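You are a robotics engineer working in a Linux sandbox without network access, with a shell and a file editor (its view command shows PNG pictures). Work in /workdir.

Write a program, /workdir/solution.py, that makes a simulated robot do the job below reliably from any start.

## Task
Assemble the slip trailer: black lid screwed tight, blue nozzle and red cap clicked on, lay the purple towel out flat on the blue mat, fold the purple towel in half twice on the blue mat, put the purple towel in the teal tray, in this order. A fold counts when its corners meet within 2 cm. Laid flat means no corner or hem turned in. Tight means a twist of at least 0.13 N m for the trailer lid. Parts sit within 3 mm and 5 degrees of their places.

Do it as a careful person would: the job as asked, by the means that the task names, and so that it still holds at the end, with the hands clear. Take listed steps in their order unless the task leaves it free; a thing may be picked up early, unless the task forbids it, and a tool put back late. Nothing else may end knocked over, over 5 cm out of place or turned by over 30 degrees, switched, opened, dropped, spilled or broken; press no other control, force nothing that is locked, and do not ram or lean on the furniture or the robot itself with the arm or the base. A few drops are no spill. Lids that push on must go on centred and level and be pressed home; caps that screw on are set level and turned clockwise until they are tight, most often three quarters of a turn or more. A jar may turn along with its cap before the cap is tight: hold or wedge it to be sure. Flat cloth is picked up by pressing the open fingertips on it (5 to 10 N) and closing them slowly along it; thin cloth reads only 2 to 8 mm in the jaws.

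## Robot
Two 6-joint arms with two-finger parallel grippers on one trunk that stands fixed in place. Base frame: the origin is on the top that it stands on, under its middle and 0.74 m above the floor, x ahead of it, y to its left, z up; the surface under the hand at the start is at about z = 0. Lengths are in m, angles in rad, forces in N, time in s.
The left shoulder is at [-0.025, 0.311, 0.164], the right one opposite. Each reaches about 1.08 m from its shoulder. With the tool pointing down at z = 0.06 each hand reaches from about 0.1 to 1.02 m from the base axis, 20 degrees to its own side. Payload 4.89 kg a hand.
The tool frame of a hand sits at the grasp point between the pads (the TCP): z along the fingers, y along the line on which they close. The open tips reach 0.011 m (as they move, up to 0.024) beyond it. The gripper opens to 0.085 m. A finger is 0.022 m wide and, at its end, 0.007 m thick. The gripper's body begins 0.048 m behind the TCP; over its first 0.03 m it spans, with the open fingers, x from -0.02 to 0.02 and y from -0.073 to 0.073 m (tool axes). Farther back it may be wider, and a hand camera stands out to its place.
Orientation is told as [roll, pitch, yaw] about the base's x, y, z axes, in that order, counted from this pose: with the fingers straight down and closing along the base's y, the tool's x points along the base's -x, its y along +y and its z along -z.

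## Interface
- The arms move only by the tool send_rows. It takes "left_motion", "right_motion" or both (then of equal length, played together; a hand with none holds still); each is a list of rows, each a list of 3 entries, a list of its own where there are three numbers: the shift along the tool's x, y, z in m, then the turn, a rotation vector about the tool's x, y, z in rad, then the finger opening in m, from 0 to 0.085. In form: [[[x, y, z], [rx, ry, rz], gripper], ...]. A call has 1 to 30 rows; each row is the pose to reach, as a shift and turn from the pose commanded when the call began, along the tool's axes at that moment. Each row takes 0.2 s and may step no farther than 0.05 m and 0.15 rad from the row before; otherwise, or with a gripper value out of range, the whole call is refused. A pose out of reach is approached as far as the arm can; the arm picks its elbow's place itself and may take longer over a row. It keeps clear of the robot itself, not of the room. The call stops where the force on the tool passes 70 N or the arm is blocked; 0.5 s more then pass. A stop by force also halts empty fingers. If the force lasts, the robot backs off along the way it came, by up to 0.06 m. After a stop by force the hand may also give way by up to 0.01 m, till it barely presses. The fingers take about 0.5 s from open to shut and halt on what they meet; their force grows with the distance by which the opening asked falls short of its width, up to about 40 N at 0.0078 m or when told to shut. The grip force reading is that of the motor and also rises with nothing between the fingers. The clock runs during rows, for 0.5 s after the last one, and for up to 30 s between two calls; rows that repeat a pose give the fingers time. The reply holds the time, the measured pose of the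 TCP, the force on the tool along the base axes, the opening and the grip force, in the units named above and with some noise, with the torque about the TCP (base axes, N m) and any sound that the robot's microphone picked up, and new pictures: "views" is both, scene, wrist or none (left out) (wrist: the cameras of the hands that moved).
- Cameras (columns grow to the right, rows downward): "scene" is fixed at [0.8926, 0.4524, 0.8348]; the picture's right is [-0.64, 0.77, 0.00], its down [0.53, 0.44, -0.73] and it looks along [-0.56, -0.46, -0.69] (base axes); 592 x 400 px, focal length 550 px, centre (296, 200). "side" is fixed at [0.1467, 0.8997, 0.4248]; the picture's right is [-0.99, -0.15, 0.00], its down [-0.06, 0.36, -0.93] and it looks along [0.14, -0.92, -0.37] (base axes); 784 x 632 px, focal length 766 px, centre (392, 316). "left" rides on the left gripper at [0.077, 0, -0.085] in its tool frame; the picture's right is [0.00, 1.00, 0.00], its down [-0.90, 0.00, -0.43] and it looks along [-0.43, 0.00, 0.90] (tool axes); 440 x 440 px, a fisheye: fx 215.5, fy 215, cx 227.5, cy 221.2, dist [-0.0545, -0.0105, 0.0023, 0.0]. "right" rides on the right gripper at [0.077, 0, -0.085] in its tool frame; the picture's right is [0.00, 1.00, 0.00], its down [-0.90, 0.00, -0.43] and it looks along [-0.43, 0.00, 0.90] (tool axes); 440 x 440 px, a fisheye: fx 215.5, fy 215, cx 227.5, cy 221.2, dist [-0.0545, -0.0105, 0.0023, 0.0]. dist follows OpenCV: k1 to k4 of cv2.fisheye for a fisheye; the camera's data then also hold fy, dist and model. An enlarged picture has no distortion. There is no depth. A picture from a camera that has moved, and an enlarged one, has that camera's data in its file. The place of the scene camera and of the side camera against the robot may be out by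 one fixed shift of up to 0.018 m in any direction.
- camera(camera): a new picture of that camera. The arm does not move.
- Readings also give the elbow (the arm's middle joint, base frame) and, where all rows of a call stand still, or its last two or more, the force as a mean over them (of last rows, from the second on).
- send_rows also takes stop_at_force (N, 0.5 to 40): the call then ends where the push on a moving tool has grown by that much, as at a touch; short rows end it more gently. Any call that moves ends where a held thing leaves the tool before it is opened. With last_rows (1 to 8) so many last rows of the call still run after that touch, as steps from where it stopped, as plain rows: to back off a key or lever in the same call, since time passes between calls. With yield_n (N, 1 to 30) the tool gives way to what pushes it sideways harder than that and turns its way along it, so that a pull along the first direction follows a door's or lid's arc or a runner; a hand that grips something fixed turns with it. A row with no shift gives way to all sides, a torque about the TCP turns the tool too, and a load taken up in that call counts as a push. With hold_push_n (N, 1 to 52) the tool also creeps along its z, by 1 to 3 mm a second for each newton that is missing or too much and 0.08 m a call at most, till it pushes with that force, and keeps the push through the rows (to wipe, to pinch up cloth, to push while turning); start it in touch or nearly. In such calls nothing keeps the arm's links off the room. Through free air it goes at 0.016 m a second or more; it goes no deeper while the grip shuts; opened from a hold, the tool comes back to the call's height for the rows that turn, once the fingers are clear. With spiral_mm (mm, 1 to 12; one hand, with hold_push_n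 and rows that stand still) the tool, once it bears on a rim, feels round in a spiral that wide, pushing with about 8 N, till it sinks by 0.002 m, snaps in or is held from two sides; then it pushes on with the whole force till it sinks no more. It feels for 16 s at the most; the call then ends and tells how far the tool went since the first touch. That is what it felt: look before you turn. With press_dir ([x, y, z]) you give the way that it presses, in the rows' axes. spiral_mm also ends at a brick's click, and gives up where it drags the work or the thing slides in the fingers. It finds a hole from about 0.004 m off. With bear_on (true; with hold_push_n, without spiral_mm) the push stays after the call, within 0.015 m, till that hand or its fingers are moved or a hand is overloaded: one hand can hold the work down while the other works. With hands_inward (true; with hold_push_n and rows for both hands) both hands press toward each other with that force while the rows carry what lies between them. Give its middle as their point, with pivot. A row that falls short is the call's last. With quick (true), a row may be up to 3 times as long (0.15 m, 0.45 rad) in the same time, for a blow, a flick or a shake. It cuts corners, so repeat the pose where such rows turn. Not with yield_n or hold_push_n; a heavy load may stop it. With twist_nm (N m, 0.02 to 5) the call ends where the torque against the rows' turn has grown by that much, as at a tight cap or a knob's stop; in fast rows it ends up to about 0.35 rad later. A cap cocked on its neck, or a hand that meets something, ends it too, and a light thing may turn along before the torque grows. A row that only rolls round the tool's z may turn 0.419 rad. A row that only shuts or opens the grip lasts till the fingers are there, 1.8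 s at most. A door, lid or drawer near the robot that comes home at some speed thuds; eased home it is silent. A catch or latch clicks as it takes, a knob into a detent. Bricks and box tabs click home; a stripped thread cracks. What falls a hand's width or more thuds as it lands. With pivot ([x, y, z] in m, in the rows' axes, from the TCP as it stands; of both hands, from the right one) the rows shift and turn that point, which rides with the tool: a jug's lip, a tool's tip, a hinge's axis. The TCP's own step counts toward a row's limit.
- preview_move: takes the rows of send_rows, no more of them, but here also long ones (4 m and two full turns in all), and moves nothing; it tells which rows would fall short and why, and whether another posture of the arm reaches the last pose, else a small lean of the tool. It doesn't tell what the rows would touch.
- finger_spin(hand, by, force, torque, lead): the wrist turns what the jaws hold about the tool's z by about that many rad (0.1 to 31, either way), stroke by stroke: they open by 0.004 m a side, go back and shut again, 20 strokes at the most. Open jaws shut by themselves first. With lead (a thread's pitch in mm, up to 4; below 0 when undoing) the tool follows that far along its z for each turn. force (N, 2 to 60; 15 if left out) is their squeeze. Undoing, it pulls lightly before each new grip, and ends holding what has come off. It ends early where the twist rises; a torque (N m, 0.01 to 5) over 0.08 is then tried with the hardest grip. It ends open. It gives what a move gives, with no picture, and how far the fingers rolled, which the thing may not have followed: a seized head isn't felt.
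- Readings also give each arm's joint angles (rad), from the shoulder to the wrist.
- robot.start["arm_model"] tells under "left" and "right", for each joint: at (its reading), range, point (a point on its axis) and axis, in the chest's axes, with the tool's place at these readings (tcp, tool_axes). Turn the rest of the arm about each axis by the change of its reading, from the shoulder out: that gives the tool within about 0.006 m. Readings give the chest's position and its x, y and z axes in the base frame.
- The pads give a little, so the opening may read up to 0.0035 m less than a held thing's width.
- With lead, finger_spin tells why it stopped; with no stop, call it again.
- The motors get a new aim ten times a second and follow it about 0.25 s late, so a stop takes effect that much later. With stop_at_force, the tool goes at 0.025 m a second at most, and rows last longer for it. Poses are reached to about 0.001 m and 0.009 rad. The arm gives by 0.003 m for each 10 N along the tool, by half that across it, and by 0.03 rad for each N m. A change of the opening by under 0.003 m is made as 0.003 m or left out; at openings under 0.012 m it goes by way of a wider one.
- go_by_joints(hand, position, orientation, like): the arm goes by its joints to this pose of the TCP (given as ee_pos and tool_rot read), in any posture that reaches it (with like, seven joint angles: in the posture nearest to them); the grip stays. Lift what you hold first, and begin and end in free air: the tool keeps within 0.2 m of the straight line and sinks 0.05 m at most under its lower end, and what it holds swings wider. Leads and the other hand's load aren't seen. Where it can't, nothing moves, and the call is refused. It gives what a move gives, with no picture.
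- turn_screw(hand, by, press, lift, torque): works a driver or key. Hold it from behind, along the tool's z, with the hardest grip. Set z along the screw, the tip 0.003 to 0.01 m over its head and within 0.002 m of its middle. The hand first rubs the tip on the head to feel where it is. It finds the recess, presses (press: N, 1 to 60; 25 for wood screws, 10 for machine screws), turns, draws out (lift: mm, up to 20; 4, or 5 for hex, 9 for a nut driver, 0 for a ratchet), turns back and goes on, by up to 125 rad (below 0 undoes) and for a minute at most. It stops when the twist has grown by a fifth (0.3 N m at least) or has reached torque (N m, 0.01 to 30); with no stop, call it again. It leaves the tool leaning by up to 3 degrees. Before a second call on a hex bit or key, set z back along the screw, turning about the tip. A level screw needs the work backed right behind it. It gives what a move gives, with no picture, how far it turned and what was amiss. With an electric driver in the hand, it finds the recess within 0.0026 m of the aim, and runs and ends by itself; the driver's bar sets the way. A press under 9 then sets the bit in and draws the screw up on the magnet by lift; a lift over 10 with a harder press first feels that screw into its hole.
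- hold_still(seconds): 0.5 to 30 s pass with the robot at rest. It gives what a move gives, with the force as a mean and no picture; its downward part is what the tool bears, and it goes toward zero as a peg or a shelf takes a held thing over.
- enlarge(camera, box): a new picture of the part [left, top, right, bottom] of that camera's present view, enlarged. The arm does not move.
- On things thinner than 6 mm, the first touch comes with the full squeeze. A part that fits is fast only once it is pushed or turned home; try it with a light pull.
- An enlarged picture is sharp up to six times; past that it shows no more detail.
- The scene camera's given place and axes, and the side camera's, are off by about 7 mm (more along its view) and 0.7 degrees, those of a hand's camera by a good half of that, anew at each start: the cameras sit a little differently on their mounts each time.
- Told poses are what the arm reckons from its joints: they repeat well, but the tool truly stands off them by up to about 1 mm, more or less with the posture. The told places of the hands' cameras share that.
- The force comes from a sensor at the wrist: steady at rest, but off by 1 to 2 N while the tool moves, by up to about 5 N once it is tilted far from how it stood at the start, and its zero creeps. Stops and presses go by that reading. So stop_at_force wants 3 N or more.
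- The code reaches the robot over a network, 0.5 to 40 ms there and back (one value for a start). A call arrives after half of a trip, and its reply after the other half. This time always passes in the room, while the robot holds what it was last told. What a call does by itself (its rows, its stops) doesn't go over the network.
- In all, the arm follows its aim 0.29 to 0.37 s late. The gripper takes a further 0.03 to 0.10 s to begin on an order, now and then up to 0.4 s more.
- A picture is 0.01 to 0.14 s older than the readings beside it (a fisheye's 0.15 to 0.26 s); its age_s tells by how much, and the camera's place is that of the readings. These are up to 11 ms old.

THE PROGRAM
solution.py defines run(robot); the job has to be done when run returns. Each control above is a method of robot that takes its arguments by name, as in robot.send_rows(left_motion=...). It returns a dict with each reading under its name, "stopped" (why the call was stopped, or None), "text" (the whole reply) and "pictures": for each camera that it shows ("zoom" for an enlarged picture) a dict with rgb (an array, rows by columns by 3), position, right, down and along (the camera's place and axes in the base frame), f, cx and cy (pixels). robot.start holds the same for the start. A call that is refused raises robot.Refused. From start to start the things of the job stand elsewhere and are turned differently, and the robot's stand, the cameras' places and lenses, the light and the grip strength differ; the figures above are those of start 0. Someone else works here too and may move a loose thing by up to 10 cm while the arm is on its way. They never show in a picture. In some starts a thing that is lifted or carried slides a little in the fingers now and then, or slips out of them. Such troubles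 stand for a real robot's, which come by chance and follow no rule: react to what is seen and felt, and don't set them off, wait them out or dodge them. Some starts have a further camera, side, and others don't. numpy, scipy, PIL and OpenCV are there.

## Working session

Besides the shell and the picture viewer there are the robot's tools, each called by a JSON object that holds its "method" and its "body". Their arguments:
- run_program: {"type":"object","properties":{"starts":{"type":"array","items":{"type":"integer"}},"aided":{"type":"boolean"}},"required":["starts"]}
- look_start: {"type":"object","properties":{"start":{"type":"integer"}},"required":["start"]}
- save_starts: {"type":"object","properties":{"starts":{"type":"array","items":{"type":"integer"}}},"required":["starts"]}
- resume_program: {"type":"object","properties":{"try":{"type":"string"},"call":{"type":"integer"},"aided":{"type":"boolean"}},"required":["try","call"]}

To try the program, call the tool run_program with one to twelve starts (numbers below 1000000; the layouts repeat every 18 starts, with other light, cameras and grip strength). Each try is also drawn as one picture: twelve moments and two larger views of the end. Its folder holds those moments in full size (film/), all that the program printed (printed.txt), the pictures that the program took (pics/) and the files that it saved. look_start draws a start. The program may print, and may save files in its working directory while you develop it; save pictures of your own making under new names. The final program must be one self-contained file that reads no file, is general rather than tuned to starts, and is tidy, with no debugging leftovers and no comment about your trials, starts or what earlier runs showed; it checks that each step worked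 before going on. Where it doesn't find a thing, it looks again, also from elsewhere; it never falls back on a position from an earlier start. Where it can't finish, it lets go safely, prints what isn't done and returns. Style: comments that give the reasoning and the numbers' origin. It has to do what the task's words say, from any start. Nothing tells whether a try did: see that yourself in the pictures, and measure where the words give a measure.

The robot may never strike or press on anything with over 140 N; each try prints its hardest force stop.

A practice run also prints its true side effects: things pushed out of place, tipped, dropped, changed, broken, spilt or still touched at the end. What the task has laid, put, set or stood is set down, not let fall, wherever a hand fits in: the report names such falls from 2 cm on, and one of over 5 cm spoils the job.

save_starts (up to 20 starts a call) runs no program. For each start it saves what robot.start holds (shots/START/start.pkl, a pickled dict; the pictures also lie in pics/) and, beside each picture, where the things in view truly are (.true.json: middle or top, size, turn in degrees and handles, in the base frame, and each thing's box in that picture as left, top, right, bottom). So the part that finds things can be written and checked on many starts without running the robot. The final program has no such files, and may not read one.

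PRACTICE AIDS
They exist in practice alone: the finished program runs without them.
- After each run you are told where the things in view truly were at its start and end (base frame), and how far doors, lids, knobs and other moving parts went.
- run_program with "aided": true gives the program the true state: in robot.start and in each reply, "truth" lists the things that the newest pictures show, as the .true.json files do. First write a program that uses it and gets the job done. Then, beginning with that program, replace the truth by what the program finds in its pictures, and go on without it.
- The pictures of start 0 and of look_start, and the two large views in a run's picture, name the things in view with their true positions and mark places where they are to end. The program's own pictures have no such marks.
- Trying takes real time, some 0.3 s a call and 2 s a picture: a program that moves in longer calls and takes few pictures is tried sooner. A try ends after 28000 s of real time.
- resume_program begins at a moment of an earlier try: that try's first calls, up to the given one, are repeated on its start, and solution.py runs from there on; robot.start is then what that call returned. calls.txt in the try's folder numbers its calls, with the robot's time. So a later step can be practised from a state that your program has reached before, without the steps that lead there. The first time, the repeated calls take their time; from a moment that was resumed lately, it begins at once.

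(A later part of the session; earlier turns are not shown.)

```bash
cd /workdir; P=runs/094_start; ls ${P}291/pics | grep -E "^1[345]" | grep png | tr '\n' ' '; python3 - <<'E'
import cv2,numpy as np,glob
def get(s,n):
    f=sorted(glob.glob('/workdir/runs/094_start%d/pics/%03d_*.png'%(s,n)))
    return cv2.resize(cv2.imread(f[0]),(330,330)) if f else np.zeros((330,330,3),np.uint8)
rows=[np.hstack([get(s,n) for n in ns]) for s,ns in ((291,(138,139,152,158)),(295,(153,154,170,176)),(296,(162,163,176,184)))]
cv2.imwrite('/workdir/v/m.png',np.vstack(rows))
E
```

```text
130_right.png 131_zoom.png 145_zoom.png 149_zoom.png 
```

View /workdir/v/m.png

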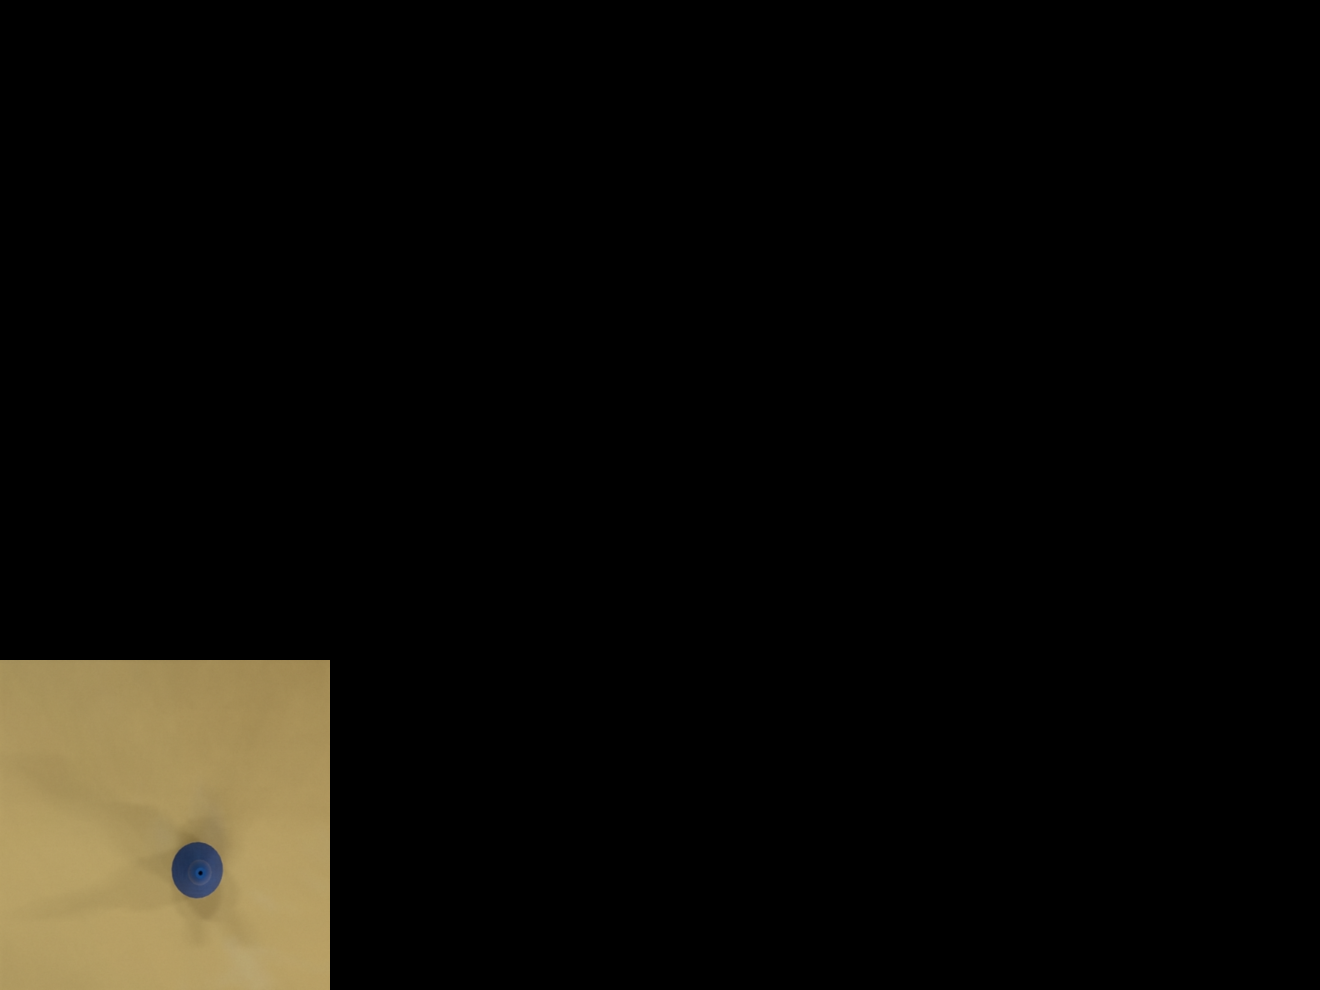

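```bash
cd /workdir; python3 - <<'E'
import cv2,numpy as np,glob
def get(s,n):
    R='/workdir/runs/094_start%d/'%s
    calls=[int(l.split()[0]) for l in open(R+'calls.txt') if l.split()[3] in('camera','enlarge')]
    fs=[f for f in sorted(glob.glob(R+'pics/*.png')) if '/000_' not in f]
    return cv2.resize(cv2.imread(fs[calls.index(n)]),(330,330))
rows=[np.hstack([get(s,n) for n in ns]) for s,ns in ((291,(138,139,152,153)),(295,(153,154,170,171)),(296,(162,163,176,177)))]
cv2.imwrite('/workdir/v/m.png',np.vstack(rows))
E
```

```text
(no output)
```

View /workdir/v/m.png

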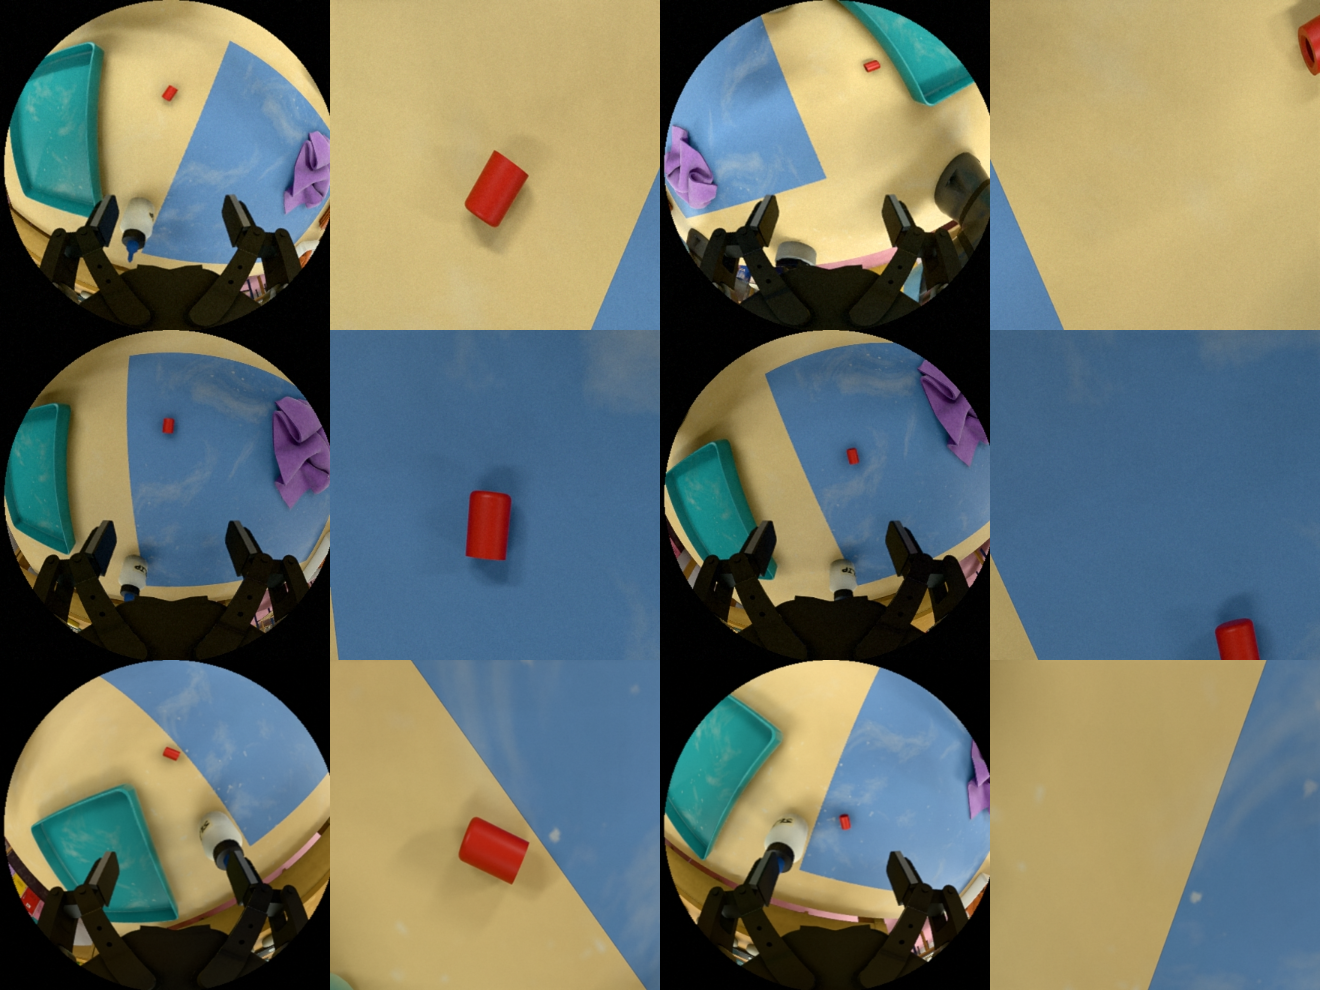

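```bash
cd /workdir; grep -n -i -E "trial|\bstarts? [0-9]|earlier|showed|practice|truth|debug|say\(|HOOK|open\(|pickle|import " solution.py | cut -c1-160; sed -n 1,40p solution.py
```

```text
13:import contextlib
14:import functools
15:import itertools
16:import math
17:import re
18:from collections import namedtuple
20:import cv2
21:import numpy as np
22:from scipy.optimize import least_squares
23:from scipy.spatial.transform import Rotation
"""Assemble the slip trailer; lay the towel out, fold it twice and put it in the tray.

Everything is found with the hand cameras, which are first calibrated on the mat's edges. The small
parts are measured by fitting their known shapes to their outlines. The right hand stands them up,
sets them on the bottle and screws or presses them home; the left hand holds the bottle for the
last turn of the lid. The towel is hung by a corner, then by its diagonal, then by a long side, and
drawn out flat. Both hands fold it, and the right one carries it to the tray by its four hems.

Each step is checked by sight, force or sound. After a mishap the hands put down what they hold and
the step begins anew. Lengths are in m, angles in rad and forces in N, all in the base frame.
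"""

import contextlib
import functools
import itertools
import math
import re
from collections import namedtuple

import cv2
import numpy as np
from scipy.optimize import least_squares
from scipy.spatial.transform import Rotation


class Trouble(Exception):
    """A step cannot be finished; the text says why."""


class OutOfReach(Trouble):
    """No way was found to a pose, and nothing has moved."""


class DeadEnd(Exception):
    """Any further move would do harm."""


# ---------------------------------------------------------------------------------------------
# Geometry
# ---------------------------------------------------------------------------------------------
```

{"method": "run_program", "body": {"starts": [297,298,299,300,301,302,303,304,305,306,307,308]}}

```text
start 297: the program ran to its end; ended at 608 s after 358 calls; force stops 0; side effects: none; picture: runs/095_start297/film.png
truly, at the start (base frame, m): slip trailer bottle middle [0.577, -0.177, 0.042], turned -120.0 degrees; trailer lid middle [0.484, -0.202, 0.013], turned 88.0 degrees; trailer nozzle middle [0.269, -0.23, 0.007], turned -109.0 degrees; nozzle cap middle [0.358, -0.189, 0.008], turned 177.0 degrees; purple towel middle [0.3, 0.172, 0.021], its own corners [[0.219, 0.154, 0.003], [0.323, 0.248, 0.004], [0.432, 0.155, 0.003], [0.239, 0.075, 0.003]], 29% lying open; blue mat top [0.42, 0.125, 0.0], turned -90.0 degrees; teal tray top [0.41, -0.389, 0.004], turned -88.0 degrees; teal tray middle [0.41, -0.389, 0.02], turned 2.0 degrees; clay pat middle [0.86, -0.2, 0.134], turned -79.0 degrees; round sponge middle [0.87, -0.46, 0.134]
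truly, at the end (base frame, m): slip trailer bottle middle [0.579, -0.175, 0.042], turned 109.0 degrees; trailer lid middle [0.579, -0.175, 0.083], turned -99.0 degrees; trailer nozzle middle [0.579, -0.175, 0.103], turned -62.0 degrees; nozzle cap middle [0.579, -0.175, 0.115], turned -7.0 degrees; purple towel middle [0.388, -0.434, 0.016], its own corners [[0.488, -0.485, 0.031], [0.482, -0.499, 0.014], [0.479, -0.498, 0.008], [0.486, -0.49, 0.007]], 27% lying open; blue mat top [0.42, 0.125, 0.0], turned -90.0 degrees; teal tray top [0.41, -0.393, 0.004], turned -88.0 degrees; folded orange t-shirt middle [0.351, 0.55, 0.031], turned -89.0 degrees; folded orange t-shirt middle [0.35, 0.542, 0.01], turned -91.0 degrees; teal tray middle [0.41, -0.393, 0.02], turned 2.0 degrees; orange t-shirt middle [0.655, 0.575, 0.036], its own corners (two of the hem, then the upper outer ends) [[0.585, 0.573, 0.006], [0.646, 0.574, 0.006], [0.685, 0.479, 0.005], [0.598, 0.656, 0.009]], the middle of its top edge [0.74, 0.577, 0.007], 19% lying open; shirt basket middle [0.65, 0.57, 0.03], turned -90.0 degrees
truly, parts that move: clay scale tare button slides from 0 (shut) to 2 (open) mm: -0 at the start, -0 to -0 on the way, -0 at the end
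Done.

start 298: the program ran to its end; ended at 636 s after 356 calls; force stops 0; side effects: none; picture: runs/095_start298/film.png
truly, at the start (base frame, m): slip trailer bottle middle [0.557, -0.267, 0.042], turned -80.0 degrees; trailer lid middle [0.434, -0.293, 0.013], turned -106.0 degrees; trailer nozzle middle [0.37, -0.292, 0.007], turned -89.0 degrees; nozzle cap middle [0.268, -0.334, 0.008], turned -165.0 degrees; purple towel middle [0.25, 0.072, 0.021], its own corners [[0.169, 0.054, 0.003], [0.273, 0.148, 0.004], [0.382, 0.055, 0.003], [0.189, -0.025, 0.003]], 29% lying open; blue mat top [0.37, 0.025, 0.0], turned -90.0 degrees; teal tray top [0.316, -0.5, 0.004], turned -97.0 degrees; teal tray middle [0.316, -0.5, 0.02], turned -7.0 degrees; round sponge middle [0.82, -0.56, 0.134]; clay pat middle [0.81, -0.3, 0.134], turned -79.0 degrees
truly, at the end (base frame, m): slip trailer bottle middle [0.565, -0.329, 0.042], turned 146.0 degrees; trailer lid middle [0.565, -0.329, 0.083], turned 104.0 degrees; trailer nozzle middle [0.565, -0.329, 0.103], turned 34.0 degrees; nozzle cap middle [0.565, -0.329, 0.115], turned -31.0 degrees; purple towel middle [0.289, -0.544, 0.016], its own corners [[0.38, -0.609, 0.028], [0.375, -0.621, 0.012], [0.369, -0.62, 0.007], [0.373, -0.612, 0.007]], 27% lying open; blue mat top [0.37, 0.025, 0.0], turned -90.0 degrees; teal tray top [0.315, -0.505, 0.004], turned -97.0 degrees; folded orange t-shirt middle [0.301, 0.45, 0.031], turned -89.0 degrees; teal tray middle [0.315, -0.505, 0.02], turned -7.0 degrees; folded orange t-shirt middle [0.3, 0.442, 0.01], turned -91.0 degrees; orange t-shirt middle [0.605, 0.475, 0.036], its own corners (two of the hem, then the upper outer ends) [[0.535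, 0.473, 0.006], [0.596, 0.474, 0.006], [0.635, 0.379, 0.005], [0.548, 0.556, 0.009]], the middle of its top edge [0.69, 0.477, 0.007], 19% lying open; shirt basket middle [0.6, 0.47, 0.03], turned -90.0 degrees; clay pat middle [0.81, -0.45, 0.134], turned -81.0 degrees; round sponge middle [0.82, -0.56, 0.134]; clay pat middle [0.81, -0.375, 0.134], turned -79.0 degrees
truly, parts that move: clay scale tare button slides from 0 (shut) to 2 (open) mm: -0 at the start, -0 to -0 on the way, -0 at the end
Done.

start 299: the program ran to its end; ended at 648 s after 386 calls; force stops 0; side effects: none; picture: runs/095_start299/film.png
truly, at the start (base frame, m): slip trailer bottle middle [0.305, -0.176, 0.042], turned -87.0 degrees; trailer lid middle [0.515, -0.187, 0.013], turned -126.0 degrees; trailer nozzle middle [0.213, -0.283, 0.007], turned -98.0 degrees; nozzle cap middle [0.462, -0.167, 0.008], turned 176.0 degrees; purple towel middle [0.3, 0.172, 0.021], its own corners [[0.219, 0.154, 0.003], [0.323, 0.248, 0.004], [0.432, 0.155, 0.003], [0.239, 0.074, 0.003]], 29% lying open; blue mat top [0.42, 0.125, 0.0], turned -90.0 degrees; teal tray top [0.499, -0.397, 0.004], turned -87.0 degrees; teal tray middle [0.499, -0.397, 0.02], turned 3.0 degrees; clay pat middle [0.86, -0.2, 0.134], turned -79.0 degrees
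truly, at the end (base frame, m): slip trailer bottle middle [0.307, -0.175, 0.042], turned 141.0 degrees; trailer lid middle [0.307, -0.175, 0.083], turned 145.0 degrees; trailer nozzle middle [0.307, -0.175, 0.103], turned 51.0 degrees; nozzle cap middle [0.307, -0.175, 0.115], turned -8.0 degrees; purple towel middle [0.472, -0.444, 0.016], its own corners [[0.57, -0.491, 0.03], [0.57, -0.506, 0.014], [0.572, -0.503, 0.009], [0.569, -0.494, 0.007]], 27% lying open; blue mat top [0.42, 0.125, 0.0], turned -90.0 degrees; teal tray top [0.499, -0.401, 0.004], turned -87.0 degrees; folded orange t-shirt middle [0.351, 0.55, 0.031], turned -89.0 degrees; teal tray middle [0.499, -0.401, 0.02], turned 3.0 degrees; folded orange t-shirt middle [0.35, 0.542, 0.01], turned -91.0 degrees; orange t-shirt middle [0.655, 0.575, 0.036], its own corners (two of the hem, then the upper outer ends) [[0.585, 0.573, 0.006], [0.647, 0.574, 0.006], [0.685, 0.479, 0.005], [0.598, 0.655, 0.009]], the middle of its top edge [0.74, 0.577, 0.007], 19% lying open; shirt basket middle [0.65, 0.57, 0.03], turned -90.0 degrees
truly, parts that move: clay scale tare button slides from 0 (shut) to 2 (open) mm: -0 at the start, -0 to -0 on the way, -0 at the end
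Done.

start 300: the program ran to its end; ended at 647 s after 367 calls; force stops 0; side effects: none; picture: runs/095_start300/film.png
truly, at the start (base frame, m): slip trailer bottle middle [0.412, -0.202, 0.042], turned -40.0 degrees; trailer lid middle [0.564, -0.235, 0.013], turned -45.0 degrees; trailer nozzle middle [0.271, -0.261, 0.007], turned 71.0 degrees; nozzle cap middle [0.481, -0.23, 0.008], turned -109.0 degrees; purple towel middle [0.25, 0.122, 0.021], its own corners [[0.169, 0.104, 0.003], [0.273, 0.198, 0.004], [0.382, 0.105, 0.003], [0.189, 0.024, 0.003]], 29% lying open; blue mat top [0.37, 0.075, 0.0], turned -90.0 degrees; teal tray top [0.459, -0.417, 0.004], turned -92.0 degrees; teal tray middle [0.459, -0.417, 0.02], turned -2.0 degrees; round sponge middle [0.82, -0.51, 0.134]; clay pat middle [0.81, -0.25, 0.134], turned -79.0 degrees; clay pat middle [0.81, -0.4, 0.134], turned -81.0 degrees; clay pat middle [0.81, -0.325, 0.134], turned -79.0 degrees
truly, at the end (base frame, m): slip trailer bottle middle [0.41, -0.201, 0.042], turned -172.0 degrees; trailer lid middle [0.41, -0.201, 0.083], turned -113.0 degrees; trailer nozzle middle [0.41, -0.201, 0.103], turned -54.0 degrees; nozzle cap middle [0.41, -0.201, 0.115], turned 70.0 degrees; purple towel middle [0.431, -0.463, 0.016], its own corners [[0.524, -0.517, 0.03], [0.524, -0.532, 0.016], [0.524, -0.531, 0.01], [0.526, -0.522, 0.007]], 27% lying open; blue mat top [0.37, 0.075, 0.0], turned -90.0 degrees; teal tray top [0.459, -0.421, 0.004], turned -92.0 degrees; teal tray middle [0.459, -0.421, 0.02], turned -2.0 degrees; folded orange t-shirt middle [0.301, 0.5, 0.031], turned -89.0 degrees; folded orange t-shirt middle [0.3, 0.492, 0.01], turned -91.0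 degrees; orange t-shirt middle [0.605, 0.525, 0.036], its own corners (two of the hem, then the upper outer ends) [[0.535, 0.523, 0.006], [0.597, 0.524, 0.006], [0.635, 0.429, 0.005], [0.548, 0.605, 0.009]], the middle of its top edge [0.69, 0.527, 0.007], 19% lying open; shirt basket middle [0.6, 0.52, 0.03], turned -90.0 degrees; round sponge middle [0.82, -0.51, 0.134]; clay pat middle [0.81, -0.4, 0.134], turned -81.0 degrees; clay pat middle [0.81, -0.325, 0.134], turned -79.0 degrees
truly, parts that move: clay scale tare button slides from 0 (shut) to 2 (open) mm: -0 at the start, -0 to -0 on the way, -0 at the end
Done.

start 301: the program ran to its end; ended at 688 s after 396 calls; force stops 0; side effects: none; picture: runs/095_start301/film.png
truly, at the start (base frame, m): slip trailer bottle middle [0.547, -0.265, 0.042], turned -45.0 degrees; trailer lid middle [0.442, -0.273, 0.013], turned -2.0 degrees; trailer nozzle middle [0.277, -0.293, 0.007], turned -9.0 degrees; nozzle cap middle [0.166, -0.289, 0.008], turned -148.0 degrees; purple towel middle [0.25, 0.072, 0.021], its own corners [[0.169, 0.054, 0.003], [0.273, 0.148, 0.004], [0.382, 0.055, 0.003], [0.189, -0.025, 0.003]], 29% lying open; blue mat top [0.37, 0.025, 0.0], turned -90.0 degrees; teal tray top [0.312, -0.505, 0.004], turned -89.0 degrees; clay pat middle [0.81, -0.3, 0.134], turned -79.0 degrees; clay pat middle [0.81, -0.375, 0.134], turned -79.0 degrees; clay pat middle [0.81, -0.45, 0.134], turned -81.0 degrees; clay scale tare button middle [0.945, -0.324, 0.139], slid to -0.0 (shut 0.0, open 0.002); round sponge middle [0.82, -0.56, 0.134]; clay scale middle [1.0, -0.41, 0.129], turned 180.0 degrees
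truly, at the end (base frame, m): slip trailer bottle middle [0.537, -0.267, 0.042], turned -118.0 degrees; trailer lid middle [0.537, -0.267, 0.083], turned -143.0 degrees; trailer nozzle middle [0.537, -0.267, 0.103], turned 33.0 degrees; nozzle cap middle [0.537, -0.267, 0.115], turned 20.0 degrees; purple towel middle [0.284, -0.549, 0.016], its own corners [[0.377, -0.61, 0.027], [0.379, -0.616, 0.014], [0.377, -0.615, 0.008], [0.38, -0.605, 0.007]], 26% lying open; blue mat top [0.37, 0.025, 0.0], turned -90.0 degrees; teal tray top [0.312, -0.508, 0.004], turned -89.0 degrees; folded orange t-shirt middle [0.301, 0.45, 0.031], turned -89.0 degrees; teal tray middle [0.312, -0.508, 0.02], turned 1.0 degrees; folded orange t-shirt middle [0.3, 0.442, 0.01], turned -91.0 degrees; orange t-shirt middle [0.605, 0.475, 0.036], its own corners (two of the hem, then the upper outer ends) [[0.535, 0.473, 0.006], [0.596, 0.474, 0.006], [0.635, 0.379, 0.005], [0.548, 0.556, 0.009]], the middle of its top edge [0.69, 0.477, 0.007], 19% lying open; shirt basket middle [0.6, 0.47, 0.03], turned -90.0 degrees; clay pat middle [0.81, -0.45, 0.134], turned -81.0 degrees; round sponge middle [0.82, -0.56, 0.134]; clay pat middle [0.81, -0.375, 0.134], turned -79.0 degrees
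truly, parts that move: clay scale tare button slides from 0 (shut) to 2 (open) mm: -0 at the start, -0 to -0 on the way, -0 at the end
Mishap: the fingers missed the cap.
Done.

start 302: the program ran to its end; ended at 3951 s after 1828 calls; force stops 0; side effects: none; picture: runs/095_start302/film.png
truly, at the start (base frame, m): slip trailer bottle middle [0.384, -0.231, 0.042], turned -91.0 degrees; trailer lid middle [0.245, -0.283, 0.013], turned -71.0 degrees; trailer nozzle middle [0.182, -0.213, 0.007], turned -64.0 degrees; nozzle cap middle [0.114, -0.266, 0.008], turned 71.0 degrees; purple towel middle [0.25, 0.122, 0.021], its own corners [[0.169, 0.104, 0.003], [0.273, 0.198, 0.004], [0.382, 0.105, 0.003], [0.189, 0.025, 0.003]], 29% lying open; blue mat top [0.37, 0.075, 0.0], turned -90.0 degrees; teal tray top [0.409, -0.452, 0.004], turned -94.0 degrees; teal tray middle [0.409, -0.452, 0.02], turned -4.0 degrees; clay pat middle [0.81, -0.25, 0.134], turned -79.0 degrees
truly, at the end (base frame, m): slip trailer bottle middle [0.388, -0.231, 0.042], turned 136.0 degrees; trailer lid middle [0.388, -0.231, 0.083], turned -173.0 degrees; trailer nozzle middle [0.388, -0.231, 0.103], turned 69.0 degrees; nozzle cap middle [0.388, -0.231, 0.115], turned -87.0 degrees; purple towel middle [0.378, -0.491, 0.019], its own corners [[0.464, -0.566, 0.015], [0.468, -0.556, 0.034], [0.461, -0.561, 0.007], [0.457, -0.561, 0.012]], 26% lying open; blue mat top [0.37, 0.075, 0.0], turned -90.0 degrees; teal tray top [0.409, -0.454, 0.004], turned -94.0 degrees; teal tray middle [0.409, -0.454, 0.02], turned -4.0 degrees; folded orange t-shirt middle [0.301, 0.5, 0.031], turned -89.0 degrees; folded orange t-shirt middle [0.3, 0.492,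 0.01], turned -91.0 degrees; orange t-shirt middle [0.605, 0.525, 0.036], its own corners (two of the hem, then the upper outer ends) [[0.535, 0.523, 0.006], [0.596, 0.524, 0.006], [0.635, 0.429, 0.005], [0.548, 0.606, 0.009]], the middle of its top edge [0.69, 0.527, 0.007], 19% lying open; shirt basket middle [0.6, 0.52, 0.03], turned -90.0 degrees; round sponge middle [0.82, -0.51, 0.134]; clay pat middle [0.81, -0.4, 0.134], turned -81.0 degrees; clay pat middle [0.81, -0.325, 0.134], turned -79.0 degrees
truly, parts that move: clay scale tare button slides from 0 (shut) to 2 (open) mm: -0 at the start, -0 to -0 on the way, -0 at the end
Mishap: a move ended early (out of reach).
Mishap: a layer of the towel has slipped out of the fingers.
Mishap: no corner of the towel was found.
Mishap: the towel does not lie flat.
Mishap: the towel does not lie flat.
Mishap: the towel does not lie flat.
Mishap: the towel does not lie flat.
Mishap: no corner of the towel was found.
Done.

start 303: the program ran to its end; ended at 653 s after 396 calls; force stops 0; side effects: none; picture: runs/095_start303/film.png
truly, at the start (base frame, m): slip trailer bottle middle [0.119, -0.085, 0.042], turned -110.0 degrees; trailer lid middle [0.21, -0.16, 0.013], turned -161.0 degrees; trailer nozzle middle [0.499, -0.137, 0.007], turned -173.0 degrees; nozzle cap middle [0.309, -0.167, 0.008], turned 119.0 degrees; purple towel middle [0.25, 0.222, 0.021], its own corners [[0.169, 0.204, 0.003], [0.273, 0.298, 0.004], [0.382, 0.205, 0.003], [0.189, 0.125, 0.003]], 29% lying open; blue mat top [0.37, 0.175, 0.0], turned -90.0 degrees; teal tray top [0.315, -0.351, 0.004], turned -80.0 degrees; teal tray middle [0.315, -0.351, 0.02], turned 10.0 degrees; round sponge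 middle [0.82, -0.41, 0.134]
truly, at the end (base frame, m): slip trailer bottle middle [0.12, -0.134, 0.042], turned 118.0 degrees; trailer lid middle [0.12, -0.134, 0.083], turned 168.0 degrees; trailer nozzle middle [0.12, -0.134, 0.103], turned 154.0 degrees; nozzle cap middle [0.12, -0.134, 0.115], turned -23.0 degrees; purple towel middle [0.305, -0.397, 0.016], its own corners [[0.411, -0.436, 0.03], [0.404, -0.449, 0.01], [0.397, -0.449, 0.007], [0.412, -0.435, 0.007]], 27% lying open; blue mat top [0.37, 0.175, 0.0], turned -90.0 degrees; teal tray top [0.316, -0.355, 0.004], turned -80.0 degrees; folded orange t-shirt middle [0.301, 0.6, 0.031], turned -89.0 degrees; folded orange t-shirt middle [0.3, 0.592, 0.01], turned -91.0 degrees; teal tray middle [0.316, -0.355, 0.02], turned 10.0 degrees; orange t-shirt middle [0.605, 0.625, 0.036], its own corners (two of the hem, then the upper outer ends) [[0.535, 0.623, 0.006], [0.596, 0.624, 0.006], [0.635, 0.529, 0.005], [0.548, 0.706, 0.009]], the middle of its top edge [0.69, 0.627, 0.007], 19% lying open; shirt basket middle [0.6, 0.62, 0.03], turned -90.0 degrees; round sponge middle [0.82, -0.41, 0.134]
truly, parts that move: clay scale tare button slides from 0 (shut) to 2 (open) mm: -0 at the start, -0 to -0 on the way, -0 at the end
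Mishap: the fingers missed the nozzle.
Done.

start 304: the program ran to its end; ended at 691 s after 400 calls; force stops 0; side effects: none; picture: runs/095_start304/film.png
truly, at the start (base frame, m): slip trailer bottle middle [0.53, -0.169, 0.042], turned 169.0 degrees; trailer lid middle [0.407, -0.199, 0.013], turned 144.0 degrees; trailer nozzle middle [0.257, -0.175, 0.007], turned -163.0 degrees; nozzle cap middle [0.475, -0.21, 0.008], turned -83.0 degrees; purple towel middle [0.3, 0.172, 0.021], its own corners [[0.219, 0.154, 0.003], [0.323, 0.248, 0.004], [0.432, 0.155, 0.003], [0.239, 0.074, 0.003]], 29% lying open; blue mat top [0.42, 0.125, 0.0], turned -90.0 degrees; teal tray top [0.33, -0.395, 0.004], turned -94.0 degrees; teal tray middle [0.33, -0.395, 0.02], turned -4.0 degrees; round sponge middle [0.87, -0.46, 0.134]
truly, at the end (base frame, m): slip trailer bottle middle [0.529, -0.164, 0.042], turned 36.0 degrees; trailer lid middle [0.529, -0.164, 0.083], turned 1.0 degrees; trailer nozzle middle [0.53, -0.164, 0.103], turned 3.0 degrees; nozzle cap middle [0.53, -0.164, 0.115], turned 158.0 degrees; purple towel middle [0.306, -0.44, 0.016], its own corners [[0.401, -0.5, 0.03], [0.396, -0.512, 0.013], [0.39, -0.512, 0.008], [0.395, -0.505, 0.007]], 26% lying open; blue mat top [0.42, 0.125, 0.0], turned -90.0 degrees; teal tray top [0.33, -0.399, 0.004], turned -94.0 degrees; folded orange t-shirt middle [0.351, 0.55, 0.031], turned -89.0 degrees; folded orange t-shirt middle [0.35, 0.542, 0.01], turned -91.0 degrees; teal tray middle [0.33, -0.399, 0.02], turned -4.0 degrees; orange t-shirt middle [0.655, 0.575, 0.036], its own corners (two of the hem, then the upper outer ends) [[0.585, 0.573, 0.006], [0.647, 0.574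, 0.006], [0.685, 0.479, 0.005], [0.598, 0.655, 0.009]], the middle of its top edge [0.74, 0.577, 0.007], 19% lying open; shirt basket middle [0.65, 0.57, 0.03], turned -90.0 degrees
truly, parts that move: clay scale tare button slides from 0 (shut) to 2 (open) mm: -0 at the start, -0 to -0 on the way, -0 at the end
Mishap: a move ended early (stopped in row 4 (right hand): the held thing left the tool; the commanded pose is now the measured one).
Done.

start 305: the program ran to its end; ended at 660 s after 374 calls; force stops 0; side effects: none; picture: runs/095_start305/film.png
truly, at the start (base frame, m): slip trailer bottle middle [0.583, -0.319, 0.042], turned 60.0 degrees; trailer lid middle [0.441, -0.272, 0.013], turned 137.0 degrees; trailer nozzle middle [0.352, -0.26, 0.007], turned 149.0 degrees; nozzle cap middle [0.321, -0.328, 0.008], turned -3.0 degrees; purple towel middle [0.3, 0.072, 0.021], its own corners [[0.219, 0.054, 0.003], [0.323, 0.148, 0.004], [0.432, 0.055, 0.003], [0.239, -0.025, 0.003]], 29% lying open; blue mat top [0.42, 0.025, 0.0], turned -90.0 degrees; teal tray top [0.369, -0.48, 0.004], turned -86.0 degrees; teal tray middle [0.369, -0.48, 0.02], turned 4.0 degrees
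truly, at the end (base frame, m): slip trailer bottle middle [0.586, -0.317, 0.042], turned -72.0 degrees; trailer lid middle [0.586, -0.317, 0.083], turned -21.0 degrees; trailer nozzle middle [0.586, -0.317, 0.103], turned -38.0 degrees; nozzle cap middle [0.586, -0.317, 0.115], turned -48.0 degrees; purple towel middle [0.349, -0.526, 0.016], its own corners [[0.451, -0.573, 0.03], [0.445, -0.587, 0.013], [0.442, -0.587, 0.008], [0.449, -0.578, 0.007]], 27% lying open; blue mat top [0.42, 0.025, 0.0], turned -90.0 degrees; teal tray top [0.37, -0.483, 0.004], turned -86.0 degrees; teal tray middle [0.37, -0.483, 0.02], turned 4.0 degrees; folded orange t-shirt middle [0.351, 0.45, 0.031], turned -89.0 degrees; folded orange t-shirt middle [0.35, 0.442, 0.01], turned -91.0 degrees; orange t-shirt middle [0.655, 0.475, 0.036], its own corners (two of the hem, then the upper outer ends) [[0.585, 0.473, 0.006], [0.646, 0.474, 0.006], [0.685, 0.379, 0.005], [0.598, 0.556, 0.009]], the middle of its top edge [0.74, 0.477, 0.007], 19% lying open; shirt basket middle [0.65, 0.47, 0.03], turned -90.0 degrees
truly, parts that move: clay scale tare button slides from 0 (shut) to 2 (open) mm: -0 at the start, -0 to -0 on the way, -0 at the end
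Done.

start 306: the program ran to its end; ended at 996 s after 526 calls; force stops 0; side effects: none; picture: runs/095_start306/film.png
truly, at the start (base frame, m): slip trailer bottle middle [0.543, -0.162, 0.042], turned 14.0 degrees; trailer lid middle [0.409, -0.198, 0.013], turned -108.0 degrees; trailer nozzle middle [0.233, -0.135, 0.007], turned -75.0 degrees; nozzle cap middle [0.278, -0.233, 0.008], turned 59.0 degrees; purple towel middle [0.3, 0.172, 0.021], its own corners [[0.219, 0.154, 0.003], [0.323, 0.248, 0.004], [0.432, 0.155, 0.003], [0.239, 0.075, 0.003]], 29% lying open; blue mat top [0.42, 0.125, 0.0], turned -90.0 degrees; teal tray top [0.489, -0.382, 0.004], turned -85.0 degrees; teal tray middle [0.489, -0.382, 0.02], turned 5.0 degrees; clay pat middle [0.86, -0.2, 0.134], turned -79.0 degrees
truly, at the end (base frame, m): slip trailer bottle middle [0.534, -0.16, 0.042], turned -83.0 degrees; trailer lid middle [0.534, -0.16, 0.083], turned -176.0 degrees; trailer nozzle middle [0.534, -0.16, 0.103], turned -12.0 degrees; nozzle cap middle [0.534, -0.16, 0.115], turned -26.0 degrees; purple towel middle [0.467, -0.426, 0.016], its own corners [[0.567, -0.475, 0.03], [0.564, -0.487, 0.014], [0.563, -0.483, 0.01], [0.564, -0.477, 0.007]], 27% lying open; blue mat top [0.42, 0.125, 0.0], turned -90.0 degrees; teal tray top [0.489, -0.385, 0.004], turned -85.0 degrees; folded orange t-shirt middle [0.351, 0.55, 0.031], turned -89.0 degrees; folded orange t-shirt middle [0.35, 0.542, 0.01], turned -91.0 degrees; teal tray middle [0.489, -0.385, 0.02], turned 5.0 degrees; orange t-shirt middle [0.655, 0.575, 0.036], its own corners (two of the hem, then the upper outer ends) [[0.585, 0.573, 0.006], [0.646, 0.574, 0.006],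 [0.685, 0.479, 0.005], [0.598, 0.656, 0.009]], the middle of its top edge [0.74, 0.577, 0.007], 19% lying open; shirt basket middle [0.65, 0.57, 0.03], turned -90.0 degrees
truly, parts that move: clay scale tare button slides from 0 (shut) to 2 (open) mm: -0 at the start, -0 to -0 on the way, -0 at the end
Mishap: row 1 steps farther than a row can; nothing moved.
Done.

start 307: the program ran to its end; ended at 769 s after 420 calls; force stops 0; side effects: none; picture: runs/095_start307/film.png
truly, at the start (base frame, m): slip trailer bottle middle [0.511, -0.189, 0.042], turned -31.0 degrees; trailer lid middle [0.213, -0.176, 0.013], turned -91.0 degrees; trailer nozzle middle [0.337, -0.223, 0.007], turned -31.0 degrees; nozzle cap middle [0.248, -0.225, 0.008], turned 94.0 degrees; purple towel middle [0.25, 0.172, 0.021], its own corners [[0.169, 0.154, 0.003], [0.273, 0.248, 0.004], [0.382, 0.155, 0.003], [0.189, 0.074, 0.003]], 29% lying open; blue mat top [0.37, 0.125, 0.0], turned -90.0 degrees; teal tray top [0.42, -0.414, 0.004], turned -75.0 degrees; teal tray middle [0.42, -0.414, 0.02], turned 15.0 degrees
truly, at the end (base frame, m): slip trailer bottle middle [0.514, -0.194, 0.042], turned -165.0 degrees; trailer lid middle [0.514, -0.194, 0.083], turned 64.0 degrees; trailer nozzle middle [0.514, -0.194, 0.103], turned 3.0 degrees; nozzle cap middle [0.514, -0.194, 0.115], turned 32.0 degrees; purple towel middle [0.398, -0.456, 0.016], its own corners [[0.497, -0.503, 0.009], [0.5, -0.492, 0.007], [0.51, -0.489, 0.027], [0.5, -0.505, 0.014]], 28% lying open; blue mat top [0.37, 0.125, 0.0], turned -90.0 degrees; teal tray top [0.42, -0.414, 0.004], turned -75.0 degrees; folded orange t-shirt middle [0.301, 0.55, 0.031],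 turned -89.0 degrees; teal tray middle [0.42, -0.414, 0.02], turned 15.0 degrees; folded orange t-shirt middle [0.3, 0.542, 0.01], turned -91.0 degrees; orange t-shirt middle [0.605, 0.575, 0.036], its own corners (two of the hem, then the upper outer ends) [[0.535, 0.573, 0.006], [0.597, 0.574, 0.006], [0.635, 0.479, 0.005], [0.548, 0.655, 0.009]], the middle of its top edge [0.69, 0.577, 0.007], 19% lying open; shirt basket middle [0.6, 0.57, 0.03], turned -90.0 degrees; round sponge middle [0.82, -0.46, 0.134]; clay pat middle [0.81, -0.35, 0.134], turned -81.0 degrees
truly, parts that move: clay scale tare button slides from 0 (shut) to 2 (open) mm: -0 at the start, -0 to -0 on the way, -0 at the end
Mishap: the fingers missed the lid.
Done.

start 308: the program ran to its end; ended at 688 s after 434 calls; force stops 0; side effects: none; picture: runs/095_start308/film.png
truly, at the start (base frame, m): slip trailer bottle middle [0.579, -0.176, 0.042], turned -90.0 degrees; trailer lid middle [0.358, -0.207, 0.013], turned -66.0 degrees; trailer nozzle middle [0.222, -0.265, 0.007], turned 170.0 degrees; nozzle cap middle [0.487, -0.168, 0.008], turned 136.0 degrees; purple towel middle [0.3, 0.172, 0.021], its own corners [[0.219, 0.154, 0.003], [0.323, 0.248, 0.004], [0.432, 0.155, 0.003], [0.239, 0.074, 0.003]], 29% lying open; blue mat top [0.42, 0.125, 0.0], turned -90.0 degrees; teal tray top [0.451, -0.405, 0.004], turned -76.0 degrees; teal tray middle [0.451, -0.405, 0.02], turned 14.0 degrees
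truly, at the end (base frame, m): slip trailer bottle middle [0.581, -0.176, 0.042], turned 140.0 degrees; trailer lid middle [0.581, -0.176, 0.083], turned 164.0 degrees; trailer nozzle middle [0.581, -0.176, 0.103], turned 20.0 degrees; nozzle cap middle [0.581, -0.176, 0.115], turned 30.0 degrees; purple towel middle [0.439, -0.451, 0.016], its own corners [[0.547, -0.484, 0.029], [0.544, -0.495, 0.012], [0.538, -0.497, 0.007], [0.546, -0.484, 0.007]], 27% lying open; blue mat top [0.42, 0.125, 0.0], turned -90.0 degrees; teal tray top [0.451, -0.407, 0.004], turned -76.0 degrees; folded orange t-shirt middle [0.351, 0.55, 0.031], turned -89.0 degrees; teal tray middle [0.451, -0.407, 0.02], turned 14.0 degrees; folded orange t-shirt middle [0.35, 0.542, 0.01], turned -91.0 degrees; orange t-shirt middle [0.655, 0.575, 0.036], its own corners (two of the hem, then the upper outer ends) [[0.585, 0.573, 0.006], [0.647, 0.574, 0.006], [0.685, 0.479, 0.005], [0.598, 0.655, 0.009]], the middle of its top edge [0.74, 0.577, 0.007], 19% lying open; shirt basket middle [0.65, 0.57, 0.03], turned -90.0 degrees
truly, parts that move: clay scale tare button slides from 0 (shut) to 2 (open) mm: -0 at the start, -0 to -0 on the way, -0 at the end
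Mishap: a move ended early (stopped in row 10 (right hand): the held thing left the tool; the commanded pose is now the measured one).
Mishap: a move ended early (stopped in row 13 (right hand): the held thing left the tool; the commanded pose is now the measured one).
Done.
```

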